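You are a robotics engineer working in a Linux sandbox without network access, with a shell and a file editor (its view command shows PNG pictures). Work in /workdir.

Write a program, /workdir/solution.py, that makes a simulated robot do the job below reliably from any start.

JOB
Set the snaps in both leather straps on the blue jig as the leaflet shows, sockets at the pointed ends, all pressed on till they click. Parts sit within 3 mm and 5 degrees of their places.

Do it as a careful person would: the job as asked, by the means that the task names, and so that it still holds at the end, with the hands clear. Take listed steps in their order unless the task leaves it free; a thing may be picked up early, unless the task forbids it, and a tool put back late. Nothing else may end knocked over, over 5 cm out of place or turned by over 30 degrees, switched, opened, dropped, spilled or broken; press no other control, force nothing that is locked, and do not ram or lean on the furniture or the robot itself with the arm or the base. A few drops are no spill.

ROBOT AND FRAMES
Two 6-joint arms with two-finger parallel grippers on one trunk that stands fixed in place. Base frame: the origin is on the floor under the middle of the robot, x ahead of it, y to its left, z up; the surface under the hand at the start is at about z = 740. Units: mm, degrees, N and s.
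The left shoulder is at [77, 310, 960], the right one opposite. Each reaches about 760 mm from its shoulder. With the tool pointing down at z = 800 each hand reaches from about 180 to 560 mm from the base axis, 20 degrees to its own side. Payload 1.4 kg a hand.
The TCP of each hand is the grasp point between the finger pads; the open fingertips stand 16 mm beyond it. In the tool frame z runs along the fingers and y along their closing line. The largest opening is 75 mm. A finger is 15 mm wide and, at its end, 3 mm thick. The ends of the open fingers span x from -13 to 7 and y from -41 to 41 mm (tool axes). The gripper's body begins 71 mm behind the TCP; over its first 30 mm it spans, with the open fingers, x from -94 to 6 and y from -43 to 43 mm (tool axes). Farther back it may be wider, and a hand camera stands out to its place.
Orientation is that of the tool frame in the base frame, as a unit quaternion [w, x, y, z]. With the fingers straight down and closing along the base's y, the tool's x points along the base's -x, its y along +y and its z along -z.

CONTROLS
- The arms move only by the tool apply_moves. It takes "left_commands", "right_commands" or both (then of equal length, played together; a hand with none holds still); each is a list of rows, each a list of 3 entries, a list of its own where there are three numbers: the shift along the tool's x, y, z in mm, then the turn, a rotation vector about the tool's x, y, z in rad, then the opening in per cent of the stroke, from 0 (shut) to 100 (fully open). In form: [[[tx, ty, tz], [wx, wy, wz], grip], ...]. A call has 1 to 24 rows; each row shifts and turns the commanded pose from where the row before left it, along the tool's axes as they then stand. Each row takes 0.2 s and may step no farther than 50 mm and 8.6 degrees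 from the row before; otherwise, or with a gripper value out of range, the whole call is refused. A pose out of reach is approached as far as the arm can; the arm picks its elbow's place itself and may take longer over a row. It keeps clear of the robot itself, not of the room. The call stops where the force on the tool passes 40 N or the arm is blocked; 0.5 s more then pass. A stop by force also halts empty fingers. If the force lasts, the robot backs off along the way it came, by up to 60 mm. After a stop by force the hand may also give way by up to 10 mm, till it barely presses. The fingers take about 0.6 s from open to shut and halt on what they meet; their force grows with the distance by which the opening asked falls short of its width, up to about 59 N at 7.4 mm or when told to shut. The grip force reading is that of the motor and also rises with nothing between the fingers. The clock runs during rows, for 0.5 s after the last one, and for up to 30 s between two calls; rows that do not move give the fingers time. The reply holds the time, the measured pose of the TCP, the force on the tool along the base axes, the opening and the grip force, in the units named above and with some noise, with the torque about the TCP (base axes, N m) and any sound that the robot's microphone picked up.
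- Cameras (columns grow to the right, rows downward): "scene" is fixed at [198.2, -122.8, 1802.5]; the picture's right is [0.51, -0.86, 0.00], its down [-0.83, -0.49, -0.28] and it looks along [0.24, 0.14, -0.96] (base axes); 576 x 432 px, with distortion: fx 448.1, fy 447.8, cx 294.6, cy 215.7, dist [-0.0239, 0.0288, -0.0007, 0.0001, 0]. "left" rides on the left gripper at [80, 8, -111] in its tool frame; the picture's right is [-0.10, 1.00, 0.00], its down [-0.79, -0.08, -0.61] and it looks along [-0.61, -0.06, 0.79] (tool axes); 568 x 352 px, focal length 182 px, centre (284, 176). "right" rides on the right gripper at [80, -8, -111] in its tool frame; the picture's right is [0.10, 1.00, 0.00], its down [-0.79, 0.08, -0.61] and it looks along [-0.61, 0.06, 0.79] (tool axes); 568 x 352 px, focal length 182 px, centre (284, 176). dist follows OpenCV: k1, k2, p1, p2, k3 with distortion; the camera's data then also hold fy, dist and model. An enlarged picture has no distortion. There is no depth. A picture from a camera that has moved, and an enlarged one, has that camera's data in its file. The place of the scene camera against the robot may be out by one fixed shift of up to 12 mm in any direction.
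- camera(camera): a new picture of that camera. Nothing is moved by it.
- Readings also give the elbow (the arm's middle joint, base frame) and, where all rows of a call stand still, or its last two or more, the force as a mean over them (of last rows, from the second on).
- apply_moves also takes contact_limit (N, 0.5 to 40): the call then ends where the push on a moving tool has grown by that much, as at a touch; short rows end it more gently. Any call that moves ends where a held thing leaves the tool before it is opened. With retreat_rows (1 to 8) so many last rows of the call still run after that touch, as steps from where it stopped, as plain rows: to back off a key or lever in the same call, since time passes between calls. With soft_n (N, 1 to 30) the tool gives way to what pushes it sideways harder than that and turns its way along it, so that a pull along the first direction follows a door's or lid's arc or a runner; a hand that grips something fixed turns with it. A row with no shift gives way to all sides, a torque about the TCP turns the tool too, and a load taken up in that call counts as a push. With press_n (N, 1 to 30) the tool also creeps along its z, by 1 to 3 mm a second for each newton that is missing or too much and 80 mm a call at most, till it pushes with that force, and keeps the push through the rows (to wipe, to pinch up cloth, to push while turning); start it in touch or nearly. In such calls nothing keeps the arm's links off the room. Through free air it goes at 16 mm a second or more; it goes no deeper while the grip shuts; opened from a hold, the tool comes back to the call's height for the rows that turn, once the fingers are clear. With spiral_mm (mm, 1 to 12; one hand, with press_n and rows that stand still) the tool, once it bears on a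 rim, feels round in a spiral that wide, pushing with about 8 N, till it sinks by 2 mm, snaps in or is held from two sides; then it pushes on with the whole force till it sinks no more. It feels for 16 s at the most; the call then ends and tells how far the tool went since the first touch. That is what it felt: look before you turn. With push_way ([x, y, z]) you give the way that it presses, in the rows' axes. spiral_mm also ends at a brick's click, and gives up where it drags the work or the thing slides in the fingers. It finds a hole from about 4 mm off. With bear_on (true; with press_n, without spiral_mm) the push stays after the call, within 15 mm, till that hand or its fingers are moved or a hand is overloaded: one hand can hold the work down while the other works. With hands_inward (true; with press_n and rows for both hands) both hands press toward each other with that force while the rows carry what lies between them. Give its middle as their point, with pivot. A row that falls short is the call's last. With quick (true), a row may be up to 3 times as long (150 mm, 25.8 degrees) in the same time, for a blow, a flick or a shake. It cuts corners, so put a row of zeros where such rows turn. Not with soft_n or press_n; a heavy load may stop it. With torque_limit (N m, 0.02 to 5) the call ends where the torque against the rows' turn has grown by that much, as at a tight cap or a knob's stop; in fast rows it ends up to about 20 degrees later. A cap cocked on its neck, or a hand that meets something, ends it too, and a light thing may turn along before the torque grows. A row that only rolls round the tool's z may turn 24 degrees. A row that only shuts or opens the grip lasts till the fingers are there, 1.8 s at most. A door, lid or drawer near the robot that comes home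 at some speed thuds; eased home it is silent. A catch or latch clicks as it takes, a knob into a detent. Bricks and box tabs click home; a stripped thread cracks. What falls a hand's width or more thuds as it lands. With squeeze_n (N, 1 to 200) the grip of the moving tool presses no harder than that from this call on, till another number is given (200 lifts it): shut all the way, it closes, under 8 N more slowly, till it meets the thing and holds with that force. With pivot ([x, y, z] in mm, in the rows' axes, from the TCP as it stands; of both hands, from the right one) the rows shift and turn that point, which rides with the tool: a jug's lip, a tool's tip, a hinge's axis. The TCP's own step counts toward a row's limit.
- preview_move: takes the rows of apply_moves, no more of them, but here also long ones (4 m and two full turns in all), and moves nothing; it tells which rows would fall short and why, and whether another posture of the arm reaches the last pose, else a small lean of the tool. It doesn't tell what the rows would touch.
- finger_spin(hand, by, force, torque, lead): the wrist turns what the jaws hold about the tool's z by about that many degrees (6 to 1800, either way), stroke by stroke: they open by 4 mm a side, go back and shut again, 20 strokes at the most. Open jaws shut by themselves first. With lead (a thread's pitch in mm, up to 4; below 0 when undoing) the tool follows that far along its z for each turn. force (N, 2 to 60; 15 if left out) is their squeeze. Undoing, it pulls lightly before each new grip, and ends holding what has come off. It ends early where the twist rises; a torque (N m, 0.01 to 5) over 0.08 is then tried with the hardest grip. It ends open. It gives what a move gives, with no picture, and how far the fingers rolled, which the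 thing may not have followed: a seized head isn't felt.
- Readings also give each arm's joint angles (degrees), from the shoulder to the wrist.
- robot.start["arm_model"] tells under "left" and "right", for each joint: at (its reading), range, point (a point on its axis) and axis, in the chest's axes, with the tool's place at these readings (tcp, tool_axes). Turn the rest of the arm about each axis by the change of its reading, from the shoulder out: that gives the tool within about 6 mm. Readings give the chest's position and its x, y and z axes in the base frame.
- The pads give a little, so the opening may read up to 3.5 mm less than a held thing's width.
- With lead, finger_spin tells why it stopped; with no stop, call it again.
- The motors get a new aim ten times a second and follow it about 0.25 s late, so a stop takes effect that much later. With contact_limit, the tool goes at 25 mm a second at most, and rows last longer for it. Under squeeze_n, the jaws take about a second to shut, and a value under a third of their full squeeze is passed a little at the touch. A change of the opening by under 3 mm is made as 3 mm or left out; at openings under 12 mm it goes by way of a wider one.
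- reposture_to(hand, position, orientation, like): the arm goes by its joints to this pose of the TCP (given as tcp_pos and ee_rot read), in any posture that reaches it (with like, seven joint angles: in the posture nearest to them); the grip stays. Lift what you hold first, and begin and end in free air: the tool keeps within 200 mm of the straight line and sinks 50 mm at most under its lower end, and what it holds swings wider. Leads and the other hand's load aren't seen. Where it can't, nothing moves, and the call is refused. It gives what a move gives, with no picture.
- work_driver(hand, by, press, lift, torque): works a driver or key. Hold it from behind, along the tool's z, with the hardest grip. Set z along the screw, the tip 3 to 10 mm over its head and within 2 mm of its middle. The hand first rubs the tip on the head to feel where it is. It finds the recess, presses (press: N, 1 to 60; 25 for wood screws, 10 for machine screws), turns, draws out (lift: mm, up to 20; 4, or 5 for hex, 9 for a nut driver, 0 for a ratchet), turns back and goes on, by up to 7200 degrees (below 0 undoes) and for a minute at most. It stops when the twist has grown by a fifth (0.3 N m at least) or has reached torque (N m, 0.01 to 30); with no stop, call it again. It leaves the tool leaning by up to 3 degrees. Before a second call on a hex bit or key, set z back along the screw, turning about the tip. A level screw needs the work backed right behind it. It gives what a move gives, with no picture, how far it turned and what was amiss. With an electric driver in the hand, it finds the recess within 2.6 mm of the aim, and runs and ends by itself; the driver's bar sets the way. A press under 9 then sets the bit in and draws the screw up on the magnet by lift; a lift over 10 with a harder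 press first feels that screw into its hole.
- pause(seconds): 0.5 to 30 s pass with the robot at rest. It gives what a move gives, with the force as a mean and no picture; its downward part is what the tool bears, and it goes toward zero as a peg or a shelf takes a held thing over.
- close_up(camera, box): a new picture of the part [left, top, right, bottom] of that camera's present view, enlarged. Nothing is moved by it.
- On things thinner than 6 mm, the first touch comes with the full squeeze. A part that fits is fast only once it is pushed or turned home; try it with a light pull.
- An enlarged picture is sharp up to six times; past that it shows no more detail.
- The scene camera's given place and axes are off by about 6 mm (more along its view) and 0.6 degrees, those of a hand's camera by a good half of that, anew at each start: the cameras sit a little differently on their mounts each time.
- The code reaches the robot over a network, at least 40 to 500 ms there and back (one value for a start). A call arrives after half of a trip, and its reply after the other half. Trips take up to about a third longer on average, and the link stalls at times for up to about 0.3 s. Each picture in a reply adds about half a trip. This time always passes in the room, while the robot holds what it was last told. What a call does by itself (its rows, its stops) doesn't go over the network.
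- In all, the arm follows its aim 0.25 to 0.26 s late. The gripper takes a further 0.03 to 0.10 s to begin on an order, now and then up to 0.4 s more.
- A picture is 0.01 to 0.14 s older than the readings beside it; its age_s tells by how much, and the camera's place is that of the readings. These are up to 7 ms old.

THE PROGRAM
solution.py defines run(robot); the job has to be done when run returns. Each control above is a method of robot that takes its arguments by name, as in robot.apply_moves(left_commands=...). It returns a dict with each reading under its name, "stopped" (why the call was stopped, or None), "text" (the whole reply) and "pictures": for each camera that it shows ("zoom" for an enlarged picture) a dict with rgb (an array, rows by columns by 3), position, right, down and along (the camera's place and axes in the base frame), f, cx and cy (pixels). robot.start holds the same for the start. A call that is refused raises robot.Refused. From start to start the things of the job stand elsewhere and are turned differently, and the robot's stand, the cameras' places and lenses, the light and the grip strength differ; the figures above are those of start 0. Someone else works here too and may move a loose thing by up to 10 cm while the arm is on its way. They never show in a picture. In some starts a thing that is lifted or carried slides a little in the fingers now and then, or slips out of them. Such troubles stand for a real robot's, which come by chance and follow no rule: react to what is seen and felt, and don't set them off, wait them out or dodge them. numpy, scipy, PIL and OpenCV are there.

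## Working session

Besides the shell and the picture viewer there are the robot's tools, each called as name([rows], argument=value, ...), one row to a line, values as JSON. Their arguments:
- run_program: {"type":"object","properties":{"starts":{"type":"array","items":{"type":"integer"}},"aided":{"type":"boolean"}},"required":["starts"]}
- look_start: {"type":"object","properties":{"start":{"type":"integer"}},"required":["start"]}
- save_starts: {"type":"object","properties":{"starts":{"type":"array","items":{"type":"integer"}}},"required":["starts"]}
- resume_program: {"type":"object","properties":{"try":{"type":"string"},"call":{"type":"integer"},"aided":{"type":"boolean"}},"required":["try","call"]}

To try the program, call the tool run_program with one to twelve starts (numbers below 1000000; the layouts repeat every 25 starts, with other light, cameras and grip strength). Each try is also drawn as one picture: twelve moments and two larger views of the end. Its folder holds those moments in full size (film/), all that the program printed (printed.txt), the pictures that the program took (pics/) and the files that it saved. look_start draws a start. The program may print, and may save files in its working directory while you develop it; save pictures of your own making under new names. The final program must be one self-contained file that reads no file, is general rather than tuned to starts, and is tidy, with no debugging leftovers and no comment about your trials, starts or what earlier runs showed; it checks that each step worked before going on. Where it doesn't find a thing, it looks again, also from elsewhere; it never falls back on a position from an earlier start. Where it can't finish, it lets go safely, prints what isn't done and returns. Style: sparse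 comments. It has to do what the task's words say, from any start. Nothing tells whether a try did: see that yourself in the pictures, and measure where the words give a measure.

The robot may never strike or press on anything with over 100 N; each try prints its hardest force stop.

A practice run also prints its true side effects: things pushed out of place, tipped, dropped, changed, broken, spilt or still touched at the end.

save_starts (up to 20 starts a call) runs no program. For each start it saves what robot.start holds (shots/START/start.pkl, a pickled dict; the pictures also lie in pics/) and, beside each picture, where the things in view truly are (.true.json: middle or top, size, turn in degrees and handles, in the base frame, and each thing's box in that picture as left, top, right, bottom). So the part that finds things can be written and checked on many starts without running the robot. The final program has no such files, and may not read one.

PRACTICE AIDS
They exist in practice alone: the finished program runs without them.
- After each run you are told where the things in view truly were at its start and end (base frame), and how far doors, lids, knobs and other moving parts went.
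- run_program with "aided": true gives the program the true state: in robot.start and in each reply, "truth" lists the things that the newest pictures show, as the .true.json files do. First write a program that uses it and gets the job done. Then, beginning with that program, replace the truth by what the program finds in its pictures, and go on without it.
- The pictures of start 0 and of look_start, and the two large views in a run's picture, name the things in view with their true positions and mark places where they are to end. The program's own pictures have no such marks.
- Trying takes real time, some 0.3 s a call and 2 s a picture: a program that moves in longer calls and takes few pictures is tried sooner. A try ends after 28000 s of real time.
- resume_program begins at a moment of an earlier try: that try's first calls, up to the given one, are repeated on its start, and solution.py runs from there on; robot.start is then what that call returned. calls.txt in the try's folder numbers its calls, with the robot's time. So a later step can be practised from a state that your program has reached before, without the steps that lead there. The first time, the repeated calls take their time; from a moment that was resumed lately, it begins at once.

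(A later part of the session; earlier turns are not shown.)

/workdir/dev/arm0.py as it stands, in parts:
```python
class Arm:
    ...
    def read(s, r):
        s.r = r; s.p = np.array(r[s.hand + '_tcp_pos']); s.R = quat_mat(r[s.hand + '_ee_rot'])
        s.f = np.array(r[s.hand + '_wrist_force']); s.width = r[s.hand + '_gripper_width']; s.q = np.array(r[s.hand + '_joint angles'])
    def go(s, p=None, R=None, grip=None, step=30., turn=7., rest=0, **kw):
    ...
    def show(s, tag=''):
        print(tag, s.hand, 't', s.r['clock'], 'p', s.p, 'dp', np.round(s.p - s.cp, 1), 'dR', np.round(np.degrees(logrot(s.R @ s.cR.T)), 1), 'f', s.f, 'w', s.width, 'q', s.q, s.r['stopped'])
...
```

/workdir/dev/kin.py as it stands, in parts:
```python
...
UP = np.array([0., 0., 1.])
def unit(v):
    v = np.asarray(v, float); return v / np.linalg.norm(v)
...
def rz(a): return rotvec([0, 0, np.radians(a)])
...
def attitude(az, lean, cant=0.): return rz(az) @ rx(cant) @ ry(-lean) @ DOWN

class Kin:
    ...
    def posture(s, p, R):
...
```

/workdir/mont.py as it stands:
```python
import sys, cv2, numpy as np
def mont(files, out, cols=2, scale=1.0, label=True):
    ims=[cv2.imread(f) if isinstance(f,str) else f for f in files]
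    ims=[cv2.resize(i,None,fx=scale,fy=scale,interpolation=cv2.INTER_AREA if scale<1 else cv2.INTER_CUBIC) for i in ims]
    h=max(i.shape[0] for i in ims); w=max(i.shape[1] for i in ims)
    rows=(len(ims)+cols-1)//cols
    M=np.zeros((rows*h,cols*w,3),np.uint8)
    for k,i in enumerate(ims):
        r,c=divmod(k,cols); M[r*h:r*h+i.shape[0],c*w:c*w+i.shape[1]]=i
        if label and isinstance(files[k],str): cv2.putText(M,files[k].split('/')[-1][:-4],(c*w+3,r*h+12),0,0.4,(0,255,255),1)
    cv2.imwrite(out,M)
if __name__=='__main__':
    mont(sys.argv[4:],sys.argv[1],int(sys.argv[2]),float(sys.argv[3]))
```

View /workdir/tmp/a.png

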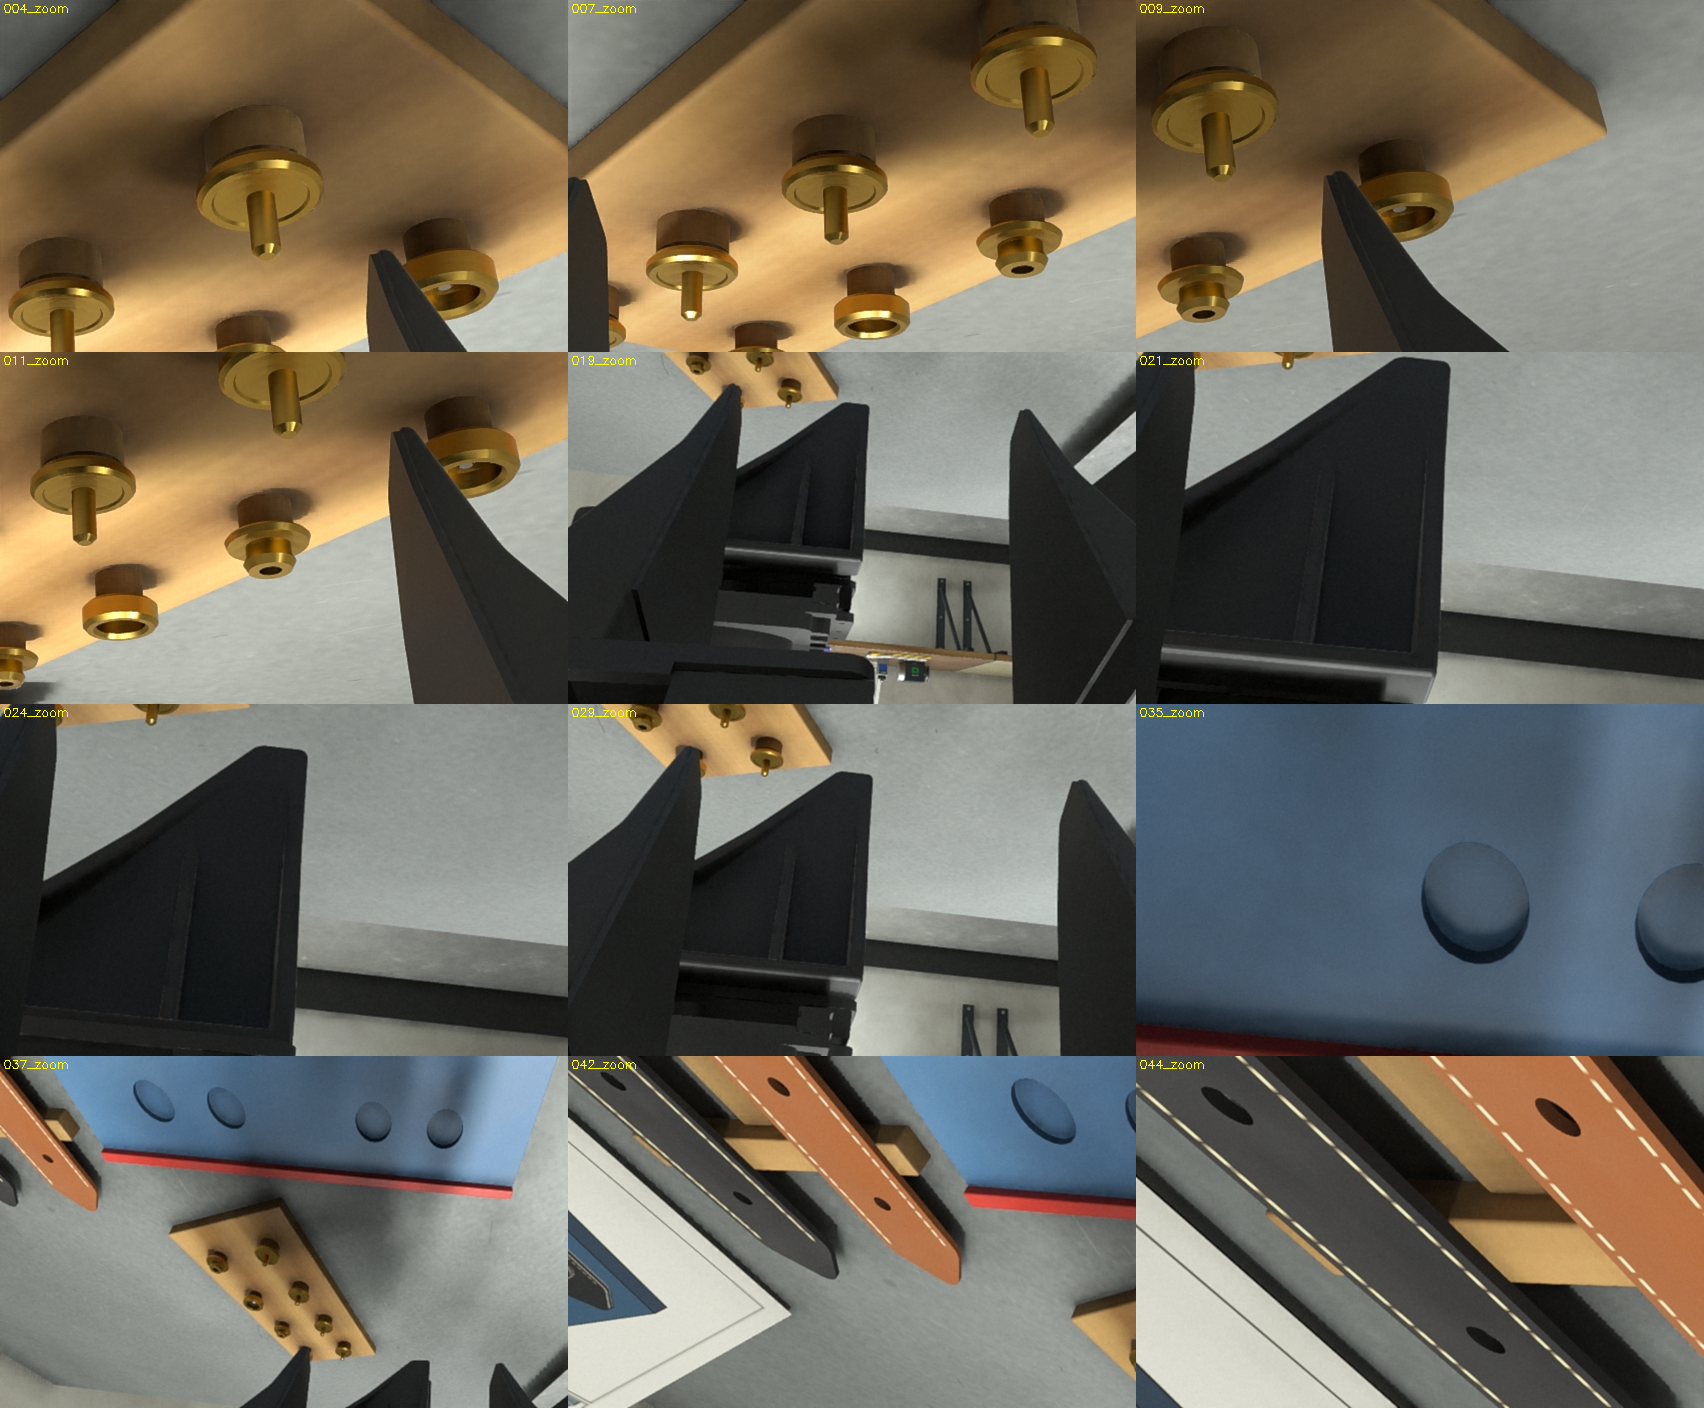

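```bash
cd /workdir; cat > dev/t.py << 'EOF'
import pickle
LOG = []
def snap(a, tag, zoom=2):
    r = a.robot.close_up(camera=a.hand, box=[284 - 284 / zoom, 150 - 176 / zoom, 284 + 284 / zoom, 150 + 176 / zoom]) if zoom > 1 else a.robot.camera(camera=a.hand)
    c = list(r['pictures'].values())[0]; a.read(r)
    LOG.append(dict(tag=tag, hand=a.hand, pic=c, p=a.p, R=a.R, q=a.q, f=a.f, cp=a.cp, cR=a.cR, tq=r[a.hand + '_torque'], w=a.width))
def run(robot):
    A = {h: Arm(robot, h) for h in ('left', 'right')}
    J = [t for t in robot.start['truth'] if 'jig' in t['name']][0]; c = np.array(J['centre'])
    for h, sg in (('left', 1), ('right', -1)):
        A[h].go([300, 380 * sg, 950], attitude(0, 0))
    for h, sg in (('left', 1), ('right', -1)):
        a = A[h]
        az0 = np.degrees(np.arctan2(c[1] - 300 * sg, c[0] - 60))
        for dz, daz, lean, d in ((120, 0, 20, 0), (60, 0, 0, 0), (60, 0, 30, 0), (60, 50, 0, 0), (60, 100, 0, 0), (60, -50, 0, 0), (60, -100, 0, 0), (60, -40, 25, 0), (60, 40, 25, 0), (60, 0, 10, -60), (60, 0, 35, 60), (35, 0, 20, 0)):
            p = c + [0, 0, 8 + dz] + rz(az0) @ [d, 0, 0]
            R = attitude(az0 + daz, lean)
            k = a.kin.posture(p, R)
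            if k['span'] > 510: print('skip', k); continue
            a.go(p, R, grip=100, rest=1); a.show(str((dz, daz, lean, d))); snap(a, 'free', 1); snap(a, 'free', 2)
        for lean in (0, 30):
            p = np.array([c[0], c[1], 800.])
            a.go(p, attitude(az0, lean), grip=0, rest=2)
            for z in (785, 775, 765, 755, 745, 735, 755, 775, 790):
                r = a.go([c[0], c[1], z], rest=2); a.show('press'); print('   ', r[h + '_torque']); snap(a, 'press', 2)
        a.go([c[0], c[1], 800]); a.go([300, 380 * sg, 950], attitude(0, 0), grip=100)
    pickle.dump(dict(log=LOG, J=J, model=robot.start['arm_model']), open('log.pkl', 'wb'))
EOF
cat dev/kin.py dev/arm0.py dev/t.py > solution.py
```

```text
(no output)
```

run_program(starts=[0,3], aided=true)

```text
start 0: the program crashed; ended at 8 s after 4 calls; force stops 0; side effects: none; picture: runs/005_start0/film.png
truly, at the start (base frame, mm): snap jig middle [451.0, 12.0, 751.0], turned 4.0 degrees; brass snap cap middle [427.0, 279.0, 767.0], turned -66.0 degrees; brass snap cap middle [448.0, 233.0, 767.0], turned -66.0 degrees; brass snap cap middle [468.0, 187.0, 767.0], turned -66.0 degrees; brass snap cap middle [488.0, 142.0, 767.0], turned -66.0 degrees; brown leather strap middle [633.0, 13.0, 756.0], turned -83.0 degrees; nickel snap cap middle [582.0, -287.0, 767.0], turned -117.0 degrees; nickel snap cap middle [559.0, -331.0, 767.0], turned -117.0 degrees; nickel snap cap middle [536.0, -376.0, 767.0], turned -117.0 degrees; nickel snap cap middle [512.0, -420.0, 767.0], turned -117.0 degrees; black leather strap middle [697.0, 21.0, 756.0], turned -83.0 degrees; brass snap socket middle [515.0, 208.0, 763.0], turned -66.0 degrees; brass snap socket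 middle [475.0, 300.0, 763.0], turned -66.0 degrees; brass snap stud middle [536.0, 163.0, 764.0], turned -66.0 degrees; brass snap stud middle [495.0, 254.0, 764.0], turned -66.0 degrees; nickel snap socket middle [582.0, -400.0, 763.0], turned -117.0 degrees
truly, at the end (base frame, mm): snap jig middle [451.0, 12.0, 751.0], turned 4.0 degrees; brass snap cap middle [427.0, 279.0, 767.0], turned -66.0 degrees; brass snap cap middle [448.0, 233.0, 767.0], turned -66.0 degrees; brass snap cap middle [468.0, 187.0, 767.0], turned -66.0 degrees; brass snap cap middle [488.0, 142.0, 767.0], turned -66.0 degrees; brown leather strap middle [633.0, 13.0, 756.0], turned -83.0 degrees; nickel snap cap middle [582.0, -287.0, 767.0], turned -117.0 degrees; nickel snap cap middle [559.0, -331.0, 767.0], turned -117.0 degrees; nickel snap cap middle [536.0, -376.0, 767.0], turned -117.0 degrees; nickel snap cap middle [512.0, -420.0, 767.0], turned -117.0 degrees; black leather strap middle [697.0, 21.0, 756.0], turned -83.0 degrees; brass snap socket middle [515.0, 208.0, 763.0], turned -66.0 degrees; brass snap socket middle [475.0, 300.0, 763.0], turned -66.0 degrees; brass snap stud middle [536.0, 163.0, 764.0], turned -66.0 degrees; brass snap stud middle [495.0, 254.0, 764.0], turned -66.0 degrees; nickel snap socket middle [582.0, -400.0, 763.0], turned -117.0 degrees
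(120, 0, 20, 0) left t 7.7 p [449.9  14.6 882.2] dp [-1.1  2.6  3.2] dR [-0.5  0.2  0.4] f [-1.8  2.6 -0.4] w 75.0 q [36.  40.7  0.  71.5 47.6 89.6  0.3] None
Traceback (most recent call last):
  File "solution.py", line 97, in run
    a.go(p, R, grip=100, rest=1); a.show(str((dz, daz, lean, d))); snap(a, 'free', 1); snap(a, 'free', 2)
                                                                   ~~~~^^^^^^^^^^^^^^
  File "solution.py", line 82, in snap
    c = list(r['pictures'].values())[0]; a.read(r)
                                         ~~~~~~^^^
  File "solution.py", line 49, in read
    s.r = r; s.p = np.array(r[s.hand + '_tcp_pos']); s.R = quat_mat(r[s.hand + '_ee_rot'])
                            ~^^^^^^^^^^^^^^^^^^^^^
KeyError: 'left_tcp_pos'

start 3: the program crashed; ended at 8 s after 4 calls; force stops 0; side effects: none; picture: runs/005_start3/film.png
truly, at the start (base frame, mm): snap jig middle [439.0, 5.0, 751.0], turned -17.0 degrees; brass snap cap middle [497.0, 354.0, 767.0], turned -108.0 degrees; brass snap cap middle [482.0, 306.0, 767.0], turned -108.0 degrees; brass snap cap middle [466.0, 259.0, 767.0], turned -108.0 degrees; brass snap cap middle [451.0, 211.0, 767.0], turned -108.0 degrees; brown leather strap middle [626.0, 4.0, 756.0], turned -90.0 degrees; nickel snap cap middle [474.0, -146.0, 767.0], turned -85.0 degrees; nickel snap cap middle [479.0, -196.0, 767.0], turned -85.0 degrees; nickel snap cap middle [483.0, -245.0, 767.0], turned -85.0 degrees; nickel snap cap middle [487.0, -295.0, 767.0], turned -85.0 degrees; black leather strap middle [690.0, 4.0, 756.0], turned -90.0 degrees; brass snap socket middle [516.0, 243.0, 763.0], turned -108.0 degrees; brass snap socket middle [547.0, 338.0, 763.0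], turned -108.0 degrees; brass snap stud middle [501.0, 195.0, 764.0], turned -108.0 degrees; brass snap stud middle [531.0, 290.0, 764.0], turned -108.0 degrees; nickel snap socket middle [535.0, -241.0, 763.0], turned -85.0 degrees
truly, at the end (base frame, mm): snap jig middle [439.0, 5.0, 751.0], turned -17.0 degrees; brass snap cap middle [497.0, 354.0, 767.0], turned -108.0 degrees; brass snap cap middle [482.0, 306.0, 767.0], turned -108.0 degrees; brass snap cap middle [451.0, 211.0, 767.0], turned -108.0 degrees; brown leather strap middle [626.0, 4.0, 756.0], turned -90.0 degrees; nickel snap cap middle [474.0, -146.0, 767.0], turned -85.0 degrees; nickel snap cap middle [479.0, -196.0, 767.0], turned -85.0 degrees; nickel snap cap middle [483.0, -245.0, 767.0], turned -85.0 degrees; nickel snap cap middle [487.0, -295.0, 767.0], turned -85.0 degrees; black leather strap middle [690.0, 4.0, 756.0], turned -90.0 degrees; brass snap socket middle [516.0, 243.0, 763.0], turned -108.0 degrees; brass snap socket middle [547.0, 338.0, 763.0], turned -108.0 degrees; brass snap stud middle [501.0, 195.0, 764.0], turned -108.0 degrees; brass snap stud middle [531.0, 290.0, 764.0], turned -108.0 degrees; nickel snap socket middle [535.0, -241.0, 763.0], turned -85.0 degrees; nickel snap socket middle [526.0, -141.0, 763.0], turned -85.0 degrees
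(120, 0, 20, 0) left t 8.0 p [436.9   5.1 880.7] dp [-2.1  0.1  1.7] dR [-0.4 -0.2  0.5] f [-1.6  1.8 -1.3] w 74.9 q [38.  39.3  0.  74.2 46.  90.   0.6] None
Traceback (most recent call last):
  File "solution.py", line 97, in run
    a.go(p, R, grip=100, rest=1); a.show(str((dz, daz, lean, d))); snap(a, 'free', 1); snap(a, 'free', 2)
                                                                   ~~~~^^^^^^^^^^^^^^
  File "solution.py", line 82, in snap
    c = list(r['pictures'].values())[0]; a.read(r)
                                         ~~~~~~^^^
  File "solution.py", line 49, in read
    s.r = r; s.p = np.array(r[s.hand + '_tcp_pos']); s.R = quat_mat(r[s.hand + '_ee_rot'])
                            ~^^^^^^^^^^^^^^^^^^^^^
KeyError: 'left_tcp_pos'
```

```bash
cd /workdir; ls runs/ runs/005*; grep -A1 -E "press left" runs/005*/printed.txt | cut -c1-190
```

```text
runs/:
001_start0
003_start0
004_start0
005_start0
005_start3

runs/005_start0:
calls.txt
film
film.png
pics
printed.txt
solution.py

runs/005_start3:
calls.txt
film
film.png
pics
printed.txt
solution.py
```

```bash
cd /workdir; sed -i "s/c = list(r\['pictures'\].values())\[0\]; a.read(r)/c = list(r['pictures'].values())[0]/" dev/t.py
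cat > dev/quiet.py << 'EOF'
import builtins
_logf = open('log.txt', 'w')
def print(*a, **k):
    builtins.print(*a, file=_logf, flush=True)
EOF
sed -i "s/tq=r\[a.hand + '_torque'\]/tq=a.r[a.hand + '_torque']/" dev/t.py
cat dev/quiet.py dev/kin.py dev/arm0.py dev/t.py > solution.py
```

```text
(no output)
```

run_program(starts=[0,3], aided=true)

```text
start 0: the program ran to its end; ended at 162 s after 142 calls; force stops 0; side effects: none; picture: runs/006_start0/film.png
truly, at the start (base frame, mm): snap jig middle [451.0, 12.0, 751.0], turned 4.0 degrees; brass snap cap middle [427.0, 279.0, 767.0], turned -66.0 degrees; brass snap cap middle [448.0, 233.0, 767.0], turned -66.0 degrees; brass snap cap middle [468.0, 187.0, 767.0], turned -66.0 degrees; brass snap cap middle [488.0, 142.0, 767.0], turned -66.0 degrees; brown leather strap middle [633.0, 13.0, 756.0], turned -83.0 degrees; nickel snap cap middle [582.0, -287.0, 767.0], turned -117.0 degrees; nickel snap cap middle [559.0, -331.0, 767.0], turned -117.0 degrees; nickel snap cap middle [536.0, -376.0, 767.0], turned -117.0 degrees; nickel snap cap middle [512.0, -420.0, 767.0], turned -117.0 degrees; black leather strap middle [697.0, 21.0, 756.0], turned -83.0 degrees; brass snap socket middle [515.0, 208.0, 763.0], turned -66.0 degrees; brass snap socket middle [475.0, 300.0, 763.0], turned -66.0 degrees; brass snap stud middle [536.0, 163.0, 764.0], turned -66.0 degrees; brass snap stud middle [495.0, 254.0, 764.0], turned -66.0 degrees; nickel snap socket middle [582.0, -400.0, 763.0], turned -117.0 degrees
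truly, at the end (base frame, mm): snap jig middle [451.0, 12.0, 751.0], turned 4.0 degrees; brass snap cap middle [427.0, 279.0, 767.0], turned -66.0 degrees; brass snap cap middle [448.0, 233.0, 767.0], turned -66.0 degrees; brass snap cap middle [468.0, 187.0, 767.0], turned -66.0 degrees; brass snap cap middle [488.0, 142.0, 767.0], turned -66.0 degrees; brown leather strap middle [633.0, 13.0, 756.0], turned -83.0 degrees; nickel snap cap middle [582.0, -287.0, 767.0], turned -117.0 degrees; nickel snap cap middle [559.0, -331.0, 767.0], turned -117.0 degrees; nickel snap cap middle [536.0, -376.0, 767.0], turned -117.0 degrees; nickel snap cap middle [512.0, -420.0, 767.0], turned -117.0 degrees; black leather strap middle [697.0, 21.0, 756.0], turned -83.0 degrees; brass snap socket middle [515.0, 208.0, 763.0], turned -66.0 degrees; brass snap socket middle [475.0, 300.0, 763.0], turned -66.0 degrees; brass snap stud middle [536.0, 163.0, 764.0], turned -66.0 degrees; brass snap stud middle [495.0, 254.0, 764.0], turned -66.0 degrees; nickel snap socket middle [582.0, -400.0, 763.0], turned -117.0 degrees

start 3: the program ran to its end; ended at 153 s after 148 calls; force stops 0; side effects: none; picture: runs/006_start3/film.png
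truly, at the start (base frame, mm): snap jig middle [439.0, 5.0, 751.0], turned -17.0 degrees; brass snap cap middle [497.0, 354.0, 767.0], turned -108.0 degrees; brass snap cap middle [482.0, 306.0, 767.0], turned -108.0 degrees; brass snap cap middle [466.0, 259.0, 767.0], turned -108.0 degrees; brass snap cap middle [451.0, 211.0, 767.0], turned -108.0 degrees; brown leather strap middle [626.0, 4.0, 756.0], turned -90.0 degrees; nickel snap cap middle [474.0, -146.0, 767.0], turned -85.0 degrees; nickel snap cap middle [479.0, -196.0, 767.0], turned -85.0 degrees; nickel snap cap middle [483.0, -245.0, 767.0], turned -85.0 degrees; nickel snap cap middle [487.0, -295.0, 767.0], turned -85.0 degrees; black leather strap middle [690.0, 4.0, 756.0], turned -90.0 degrees; brass snap socket middle [516.0, 243.0, 763.0], turned -108.0 degrees; brass snap socket middle [547.0, 338.0, 763.0], turned -108.0 degrees; brass snap stud middle [501.0, 195.0, 764.0], turned -108.0 degrees; brass snap stud middle [531.0, 290.0, 764.0], turned -108.0 degrees; nickel snap socket middle [535.0, -241.0, 763.0], turned -85.0 degrees
truly, at the end (base frame, mm): snap jig middle [439.0, 5.0, 751.0], turned -17.0 degrees; brass snap cap middle [497.0, 354.0, 767.0], turned -108.0 degrees; brass snap cap middle [482.0, 306.0, 767.0], turned -108.0 degrees; brass snap cap middle [466.0, 259.0, 767.0], turned -108.0 degrees; brass snap cap middle [451.0, 211.0, 767.0], turned -108.0 degrees; brown leather strap middle [626.0, 4.0, 756.0], turned -90.0 degrees; nickel snap cap middle [474.0, -146.0, 767.0], turned -85.0 degrees; nickel snap cap middle [479.0, -196.0, 767.0], turned -85.0 degrees; nickel snap cap middle [483.0, -245.0, 767.0], turned -85.0 degrees; nickel snap cap middle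 [487.0, -295.0, 767.0], turned -85.0 degrees; black leather strap middle [690.0, 4.0, 756.0], turned -90.0 degrees; brass snap socket middle [516.0, 243.0, 763.0], turned -108.0 degrees; brass snap socket middle [547.0, 338.0, 763.0], turned -108.0 degrees; brass snap stud middle [501.0, 195.0, 764.0], turned -108.0 degrees; brass snap stud middle [531.0, 290.0, 764.0], turned -108.0 degrees; nickel snap socket middle [535.0, -241.0, 763.0], turned -85.0 degrees
```

```bash
cd /workdir; ls runs/006*; grep -A1 -E "press left" runs/006_start0/log.txt | paste - - | cut -c1-200
```

```text
runs/006_start0:
calls.txt
film
film.png
log.pkl
log.txt
pics
printed.txt
solution.py

runs/006_start3:
calls.txt
film
film.png
log.pkl
log.txt
pics
printed.txt
solution.py
press left t 48.9 p [450.6  11.7 793.6] dp [-0.4 -0.3  8.6] dR [-0.6 -1.2 54.6] f [-0.5  0.8  0.6] w 0.0 q [32.6 64.7  0.  47.8 66.5 90.7 50.8] None	    [0.03, 0.01, -0.02]
press left t 50.9 p [451.1  11.9 782.4] dp [ 0.1 -0.1  7.4] dR [-0.5 -1.1 54.6] f [ 0.2 -0.4  0.9] w 0.0 q [32.6 65.6  0.  48.6 64.8 90.7 50.8] None	    [0.04, 0.0, 0.02]
press left t 53.0 p [451.4  11.8 773.5] dp [ 0.4 -0.2  8.5] dR [-0.5 -1.1 54.6] f [-1.8  2.5  2.7] w 0.0 q [32.5 66.4  0.  49.  63.6 90.6 50.8] None	    [-0.02, -0.03, 0.01]
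press left t 54.9 p [451.4  11.5 773.1] dp [ 0.4 -0.5 18.1] dR [-0.6 -0.9 54.6] f [0.9 0.1 5.3] w 0.0 q [32.5 66.5  0.  49.  63.6 90.6 50.8] None	    [0.05, 0.03, 0.06]
press left t 57.1 p [451.5  11.6 772.3] dp [ 0.5 -0.4 27.3] dR [-0.7 -0.6 54.4] f [-0.6  1.   8.8] w 0.0 q [32.4 66.6  0.  49.1 63.4 90.1 50.5] None	    [0.01, 0.04, -0.02]
press left t 59.1 p [451.4  11.4 771.8] dp [ 0.4 -0.6 36.8] dR [-0.9 -0.3 54.4] f [-0.7  0.8 10.7] w 0.0 q [32.4 66.6  0.  49.1 63.4 89.9 50.4] None	    [0.06, 0.09, 0.03]
press left t 61.0 p [451.   10.9 773. ] dp [ 0.  -1.1 18. ] dR [-1.  -0.3 54.3] f [ 0.6 -0.3  5.6] w 0.0 q [32.4 66.5  0.  49.1 63.5 89.8 50.4] None	    [0.01, 0.02, 0.0]
press left t 63.1 p [448.2  14.  774.5] dp [-2.8  2.  -0.5] dR [-0.1  0.2 54.4] f [-1.2  0.5 -0.2] w 0.0 q [32.3 66.4  0.  49.1 64.5 89.8 50.3] None	    [0.01, 0.0, 0.0]
press left t 65.1 p [445.1  15.9 780.5] dp [-5.9  3.9 -9.5] dR [ 0.9  0.7 54.3] f [ 0.6  0.2 -1.3] w 0.0 q [32.3 66.3  0.  48.  66.7 89.8 50.3] None	    [-0.05, -0.02, -0.03]
press left t 69.3 p [452.7  10.  792.9] dp [ 1.7 -2.   7.9] dR [-1.2 -0.2 54.2] f [-0.4  0.6  1. ] w 0.0 q [ 40.9  46.6   0.   83.6  32.1 115.   55.1] None	    [0.04, 0.02, -0.01]
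press left t 71.3 p [451.7  10.6 780.5] dp [ 0.7 -1.4  5.5] dR [-0.8  0.1 54.3] f [0.8 0.  0.4] w 0.0 q [ 40.9  47.9   0.   84.1  30.6 115.   55.1] None	    [0.01, 0.06, -0.02]
press left t 73.3 p [451.7  10.7 774.8] dp [ 0.7 -1.3  9.8] dR [-0.9 -0.  54.3] f [-1.4  0.2  4.6] w 0.0 q [ 40.9  48.5   0.   84.6  29.4 115.   55.1] None	    [-0.02, 0.05, -0.03]
press left t 75.3 p [451.7  11.  774.1] dp [ 0.7 -1.  19.1] dR [-0.9 -0.3 54.3] f [-2.5 -0.3  7. ] w 0.0 q [ 40.9  48.6   0.   84.7  29.3 115.3  55.2] None	    [0.01, 0.12, 0.0]
press left t 77.3 p [452.6  11.8 773.6] dp [ 1.6 -0.2 28.6] dR [-0.7 -0.6 54.1] f [-3.5  1.  10.4] w 0.0 q [ 40.9  48.7   0.   84.7  29.1 115.6  54.8] None	    [0.01, 0.08, -0.02]
press left t 79.3 p [452.5  11.9 773. ] dp [ 1.5 -0.1 38. ] dR [-0.3 -1.1 53.8] f [-5.2  1.7 14. ] w 0.0 q [ 41.1  48.8   0.   84.7  28.9 116.1  54.5] None	    [0.05, 0.11, 0.02]
press left t 81.2 p [452.9  11.9 773.9] dp [ 1.9 -0.1 18.9] dR [-0.3 -1.2 53.8] f [-1.4  0.   8.2] w 0.0 q [ 41.1  48.7   0.   84.7  29.  116.2  54.5] None	    [0.06, 0.09, 0.02]
press left t 83.2 p [453.   12.  775.4] dp [2.  0.  0.4] dR [-0.4 -1.2 54. ] f [ 0.4 -0.2  0.6] w 0.0 q [ 41.1  48.5   0.   84.7  29.2 116.2  54.7] None	    [0.0, -0.02, -0.01]
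press left t 85.1 p [446.3  17.5 779.2] dp [ -4.7   5.5 -10.8] dR [ 1.3 -0.5 54.2] f [ 0.2  0.2 -0.8] w 0.0 q [ 41.1  47.8   0.   84.7  31.9 116.2  54.9] None	    [-0.01, -0.02, -0.01]
```

```bash
cd /workdir; grep -v "^ " runs/006_start0/log.txt | grep -v press | cut -c1-210; grep -A1 -E "press right" runs/006_start3/log.txt | paste - - | cut -c1-200 | tail -18
```

```text
(120, 0, 20, 0) left t 7.7 p [449.9  14.6 882.2] dp [-1.1  2.6  3.2] dR [-0.5  0.2  0.4] f [-1.8  2.6 -0.4] w 75.0 q [36.  40.7  0.  71.5 47.6 89.6  0.3] None
skip {'span': np.float64(519.236011281239), 'pitch': np.float64(87.21765001404844), 'swing': np.float64(0.0), 'roll': np.float64(0.0010467511545234824), 'yaw': np.float64(-36.37330667380249)}
(60, 0, 30, 0) left t 10.3 p [449.2  13.6 814.9] dp [-1.8  1.6 -4.1] dR [0.5 0.6 0.3] f [ 2.1 -1.1 -0.2] w 75.0 q [36.4 38.2  0.  94.3 18.4 90.1  0.3] None
(60, 50, 0, 0) left t 14.2 p [450.6  11.6 822.1] dp [-0.4 -0.4  3.1] dR [-0.  -0.9 -0.7] f [-4.3  3.  -1.2] w 75.0 q [32.9 65.4  0.  39.9 73.9 90.5 45.9] None
(60, 100, 0, 0) left t 17.9 p [448.4  11.9 812.8] dp [-2.6 -0.1 -6.2] dR [ 0.7  0.7 -0.5] f [-0.2 -0.2 -0.2] w 75.0 q [31.4 55.1  0.  61.9 64.  90.2 94.5] None
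(60, -50, 0, 0) left t 22.8 p [451.8  14.8 823.8] dp [0.8 2.8 4.8] dR [-0.7 -0.4 54.9] f [-0.4 -0.1  0.5] w 75.0 q [35.7 77.   0.  16.5 85.8 90.1  4.3] None
(60, -100, 0, 0) left t 26.6 p [447.7  16.  812.4] dp [-3.3  4.  -6.6] dR [ 0.8  0.  55.1] f [ 2.6 -2.5  1. ] w 75.0 q [ 39.8  67.3   0.   38.6  74.7  90.2 -41.5] None
(60, -40, 25, 0) left t 30.9 p [446.1  12.5 813.1] dp [-4.9  0.5 -5.9] dR [ 0.6  0.7 53.9] f [ 1.9 -0.9 -0.2] w 75.0 q [37.5 41.8  0.  86.9 27.8 96.1 13.9] None
(60, 40, 25, 0) left t 35.4 p [450.2  14.4 822.2] dp [-0.8  2.4  3.2] dR [-0.4 -0.3 54.1] f [-2.   2.2 -1.2] w 75.0 q [ 39.8  56.5   0.   56.5  70.  114.8  98.2] None
(60, 0, 10, -60) left t 39.0 p [392.8  -1.7 813.3] dp [ -9.9 -49.3  -5.7] dR [ 0.7 -0.2 55.1] f [ 3.3 -2.7 -1.2] w 75.0 q [40.8 47.   0.  75.6 52.8 99.  59. ] None
(60, 0, 35, 60) left t 41.9 p [503.2  30.  822.4] dp [ 3.9 53.6  3.4] dR [-0.4  0.  54.4] f [ 0.2 -0.1 -0.2] w 75.0 q [ 36.6  47.9   0.   75.5  34.3 117.6  49.1] None
(35, 0, 20, 0) left t 44.6 p [451.9  15.5 797.9] dp [0.9 3.5 3.9] dR [-0.4 -1.1 54.7] f [-0.5  1.5 -0.4] w 75.0 q [ 37.8  49.6   0.   75.1  42.9 107.2  54.2] None
(120, 0, 20, 0) right t 94.4 p [450.1  11.3 883.1] dp [-0.9 -0.7  4.1] dR [ 0.5  0.1 -0.6] f [-2.2 -2.3 -0.4] w 75.0 q [38.4 44.8  0.  64.4 50.5 89.8  0.6] None
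skip {'span': np.float64(533.5005061701842), 'pitch': np.float64(86.92415453091552), 'swing': np.float64(0.0), 'roll': np.float64(4.292039682859409e-05), 'yaw': np.float64(38.5882985678963)}
(60, 0, 30, 0) right t 96.9 p [452.   12.5 815.3] dp [ 1.   0.5 -3.7] dR [-0.3  1.2 -0.3] f [1.4 2.5 0.1] w 75.0 q [38.4 41.9  0.  87.6 21.6 89.6  0.4] None
skip {'span': np.float64(519.1243968449552), 'pitch': np.float64(87.22480666759), 'swing': np.float64(0.0), 'roll': np.float64(-46.352091970345505), 'yaw': np.float64(42.23616367715397)}
(60, 100, 0, 0) right t 102.1 p [451.3  10.7 822.1] dp [ 0.3 -1.3  3.1] dR [ 0.6  0.  -0.7] f [-2.1 -4.  -0.3] w 75.0 q [ 43.3  57.8   0.   54.6  67.2  89.5 -94.6] None
skip {'span': np.float64(519.1249759301389), 'pitch': np.float64(87.22479421532847), 'swing': np.float64(0.0), 'roll': np.float64(46.35215285756018), 'yaw': np.float64(34.94040850505966)}
(60, -100, 0, 0) right t 104.8 p [448.1  13.  813.4] dp [-2.9  1.  -5.6] dR [-1.000e+00  1.000e-01 -1.379e+02] f [3.  2.8 0.7] w 75.0 q [  43.2   54.5    0.    62.9   63.4   89.7 -117.5] None
(60, -40, 25, 0) right t 106.9 p [448.7  12.1 813.2] dp [-2.3  0.1 -5.8] dR [-34.    6.9 158.8] f [ 2.6  1.4 -0.7] w 75.0 q [  43.2   54.5    0.    62.9   63.4   89.7 -117.5] None
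(60, 40, 25, 0) right t 109.0 p [447.9  12.5 813.1] dp [-3.1  0.5 -5.9] dR [-23.7 -12.5  81. ] f [-1.1 -0.8  0.6] w 75.0 q [  43.3   54.5    0.    62.8   63.6   89.9 -117.5] None
(60, 0, 10, -60) right t 112.5 p [472.1 -32.5 832.5] dp [68.  -7.1 13.5] dR [-23.5 -12.2  82.4] f [ 0.4  0.8 -0.3] w 75.0 q [ 41.8  44.3   0.   81.   41.7 101.4 -83.1] None
(60, 0, 35, 60) right t 115.4 p [422.4  59.9 804.2] dp [-75.5  10.5 -14.8] dR [-25.  -13.4  81.5] f [-0.7 -1.7  0.1] w 75.0 q [ 46.1  46.5   0.   80.9  34.5  79.3 -78.5] None
(35, 0, 20, 0) right t 118.1 p [457.2  14.7 802.1] dp [6.2 2.7 8.1] dR [-23.4 -13.9  81.2] f [-2.3 -0.1  0.5] w 75.0 q [ 44.   47.9   0.   80.   36.2  92.2 -80.3] None
press right t 119.0 p [439.1   5.8 790.9] dp [0.1 0.8 5.9] dR [ 0.7 -0.9 61.5] f [-0.2  0.3  1. ] w 0.0 q [ 43.1  63.9   0.   49.9  65.2  89.5 -57.2] None	    [0.03, 0.03, 0.02]
press right t 120.7 p [438.1   5.  780.9] dp [-0.9  0.   5.9] dR [ 0.6 -0.7 61.5] f [0.2 0.  0.5] w 0.0 q [ 43.1  64.4   0.   51.3  63.5  89.5 -57.2] None	    [-0.03, 0.04, 0.05]
press right t 122.3 p [438.2   5.4 772. ] dp [-0.8  0.4  7. ] dR [ 0.6 -0.7 61.5] f [-1.7 -1.9  3.2] w 0.0 q [ 43.1  65.3   0.   51.6  62.3  89.6 -57.2] None	    [0.03, -0.03, 0.03]
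press right t 123.9 p [438.4   5.6 771.2] dp [-0.6  0.6 16.2] dR [ 0.7 -0.8 61.5] f [-1.7 -1.7  4.7] w 0.0 q [ 43.1  65.4   0.   51.6  62.2  89.6 -57.2] None	    [0.01, 0.02, 0.04]
press right t 125.6 p [438.7   5.4 770.7] dp [-0.3  0.4 25.7] dR [ 0.4 -0.8 61.5] f [-1.7 -1.   8.7] w 0.0 q [ 43.2  65.5   0.   51.6  62.1  89.8 -57.1] None	    [0.09, 0.08, 0.03]
press right t 127.2 p [438.7   5.6 770.2] dp [-0.3  0.6 35.2] dR [-0.1 -0.8 61.4] f [-4.4 -2.  10.3] w 0.0 q [ 43.3  65.7   0.   51.5  62.1  90.2 -56.9] None	    [0.09, 0.06, 0.04]
press right t 128.9 p [438.8   4.9 771.3] dp [-0.2 -0.1 16.3] dR [ 0.  -0.8 61.3] f [-2.8 -3.   3.7] w 0.0 q [ 43.3  65.5   0.   51.5  62.3  90.2 -56.9] None	    [0.05, 0.0, 0.02]
press right t 130.5 p [436.2   1.7 772.9] dp [-2.8 -3.3 -2.1] dR [-0.3  0.1 61.2] f [-1.  -0.4 -0.8] w 0.0 q [ 43.2  65.4   0.   51.4  63.4  90.2 -56.9] None	    [0.03, 0.03, -0.01]
press right t 132.2 p [434.9   1.  781.1] dp [-4.1 -4.  -8.9] dR [-0.5  1.  61.2] f [-0.8 -0.6  0.4] w 0.0 q [ 43.2  65.2   0.   49.9  65.8  90.2 -56.9] None	    [0.01, -0.03, 0.03]
press right t 136.1 p [437.6   6.  788.6] dp [-1.4  1.   3.6] dR [-0.4 -0.5 61.3] f [0.1 0.4 1.1] w 0.0 q [ 34.3  48.8   0.   80.1  37.4  63.3 -62.7] None	    [-0.08, 0.03, 0.01]
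press right t 137.7 p [438.7   6.4 781.9] dp [-0.3  1.4  6.9] dR [-0.4 -0.6 61.3] f [-0.3 -1.   0.3] w 0.0 q [ 34.3  49.6   0.   80.4  36.1  63.3 -62.7] None	    [0.0, 0.05, 0.0]
press right t 139.3 p [438.1   6.  776.1] dp [-0.9  1.  11.1] dR [-0.3 -0.7 61.2] f [-0.4 -1.6  5.8] w 0.0 q [ 34.2  50.    0.   81.   35.1  63.2 -62.7] None	    [-0.07, 0.0, -0.02]
press right t 141.0 p [438.2   5.8 775.6] dp [-0.8  0.8 20.6] dR [ 0.3 -0.6 61.2] f [-0.8 -1.3  8. ] w 0.0 q [ 34.   50.1   0.   81.1  34.8  62.6 -62.7] None	    [-0.08, 0.08, -0.02]
press right t 142.7 p [437.7   6.5 774.7] dp [-1.3  1.5 29.7] dR [ 0.7 -0.6 61.2] f [-2.  -3.9 11.2] w 0.0 q [ 34.   50.2   0.   81.1  34.7  62.3 -62.6] None	    [-0.1, 0.0, 0.03]
press right t 144.3 p [437.3   6.9 774. ] dp [-1.7  1.9 39. ] dR [ 1.3 -0.5 60.9] f [-3.6 -4.7 14.5] w 0.0 q [ 33.9  50.4   0.   81.1  34.6  61.7 -62.4] None	    [-0.09, 0.07, 0.01]
press right t 146.0 p [437.3   7.  775.6] dp [-1.7  2.  20.6] dR [ 1.4 -0.5 61. ] f [-1.5 -1.8  8.7] w 0.0 q [ 33.8  50.2   0.   81.1  34.7  61.6 -62.4] None	    [-0.04, 0.01, -0.01]
press right t 147.6 p [437.5   6.8 777. ] dp [-1.5  1.8  2. ] dR [ 1.4 -0.5 61. ] f [0.2 0.1 1.8] w 0.0 q [ 33.8  50.    0.   81.1  34.9  61.6 -62.4] None	    [0.09, 0.01, 0.0]
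press right t 149.2 p [433.6   1.7 777.6] dp [ -5.4  -3.3 -12.4] dR [ 0.6  0.9 61.1] f [ 0.   0.7 -1.2] w 0.0 q [ 33.8  49.8   0.   81.   36.7  62.2 -62.7] None	    [0.05, -0.05, 0.01]
```

```bash
cd /workdir; cat > dev/vis0.py << 'EOF'
import numpy as np, cv2, pickle, sys
sys.path.insert(0,'/workdir'); sys.path.insert(0,'/workdir/dev')
from kin import *
from scipy.optimize import least_squares
np.set_printoptions(precision=2, suppress=True, linewidth=200)
class Pic:
    def __init__(s, c):
        s.rgb = c['rgb']; s.im = cv2.GaussianBlur(c['rgb'].astype(np.float32), (0, 0), 0.7)
        s.f, s.c = c['f'], np.array([c['cx'], c['cy']]) - .5
        s.R = Rot.from_matrix(np.array([c['right'], c['down'], c['along']])).as_matrix(); s.C = np.array(c['position'], float)
        s.h, s.w = s.rgb.shape[:2]
    def px(s, X):
        d = (X - s.C) @ s.R.T
        return s.c + s.f * d[..., :2] / np.maximum(d[..., 2:], 1.)
    def at(s, uv):
        uv = uv.astype(np.float32); sh = uv.shape[:-1]; uv = uv.reshape(sh[0], -1, 2)
        return cv2.remap(s.im, uv[..., 0], uv[..., 1], cv2.INTER_LINEAR, borderMode=cv2.BORDER_REPLICATE).reshape(*sh, 3)
    def inside(s, uv, m=2): return (uv[..., 0] > m) & (uv[..., 0] < s.w - 1 - m) & (uv[..., 1] > m) & (uv[..., 1] < s.h - 1 - m)
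def ring(c, r, n=32):
    a = (np.arange(n) + .5) * 2 * np.pi / n; N = np.c_[np.cos(a), np.sin(a), 0 * a]
    return np.asarray(c) + r * N, np.cross(UP, N), N
def line(a, b, n, out):
    a, b = np.array(a, float), np.array(b, float); t = ((np.arange(n) + .5) / n)[:, None]
    return a + t * (b - a), np.tile(unit(b - a), (n, 1)), np.tile(np.array(out, float), (n, 1))
def search(pic, X, T, N, W, reach):
    uv = pic.px(X); t = pic.px(X + .2 * T) - uv; t /= np.linalg.norm(t, axis=1, keepdims=True) + 1e-9
    n = np.c_[-t[:, 1], t[:, 0]]; n *= np.sign(np.sum(n * (pic.px(X + .2 * N) - uv), 1))[:, None]
    k = np.arange(-reach - 1.5, reach + 1.6, .5)
    P = sum(pic.at(uv[:, None] + k[None, :, None] * n[:, None] + j * t[:, None]) for j in (-1, 0, 1)) / 3
    D = P[:, 2:] - P[:, :-2]; k = k[1:-1]
    S = np.where(np.abs(W).sum(1)[:, None] > 0, np.einsum('ijk,ik->ij', D, W), np.linalg.norm(D, axis=2) / 1.7) / (P.mean((1, 2))[:, None] + 15)
    pk = (S[:, 1:-1] >= S[:, 2:]) & (S[:, 1:-1] > S[:, :-2])
    G = np.where(pk, np.minimum(S[:, 1:-1], .08) + .1 * S[:, 1:-1], -1) * np.exp(-.5 * (k[1:-1] / reach) ** 2)
    i = G.argmax(1) + 1; r = np.arange(len(X))
    a, b, c = S[r, i - 1], S[r, i], S[r, i + 1]
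    d = k[i] + .5 * np.clip((a - c) / (2 * (a - 2 * b + c) - 1e-9), -1, 1)
    w = np.clip(b / .06, 0, 1) * (G.max(1) > 0) * pic.inside(uv)
    return uv + d[:, None] * n, n, w
def draw(pic, pts, scale=2):
    im = cv2.resize(pic.rgb[..., ::-1].copy(), None, fx=scale, fy=scale, interpolation=cv2.INTER_CUBIC)
    for uv, col in pts:
        for u in uv:
            if abs(u).max() < 5000: cv2.circle(im, tuple(int(round(((x + .5) * scale - .5) * 16)) for x in u), 14, col, -1, cv2.LINE_AA, 4)
    return im
EOF
cat > tmp/j1.py << 'EOF'
import sys; sys.path.insert(0,'/workdir/dev')
from vis0 import *
from mont import mont
D = pickle.load(open('runs/006_start0/log.pkl','rb')); J = D['J']
ims=[]
for e in D['log'][:4]:
    p = Pic(e['pic']); R = rz(J['yaw']); t = np.array([*J['centre'][:2], 758.])
    X = np.vstack([ring([x,y,0],11)[0] for x in (-80,-40,40,80) for y in (-28,24)] + [line([-135,y,z],[135,y,z],40,UP)[0] for y,z in ((-59,0),(59,4),(53,4))]+[line([x,-59,0],[x,59,0],20,UP)[0] for x in (-135,135)])
    ims.append(draw(p, [(p.px(X@R.T+t),(0,255,0))],1.4))
mont(ims,'tmp/a.png',2)
EOF
python3 tmp/j1.py
```

```text
(no output)
```

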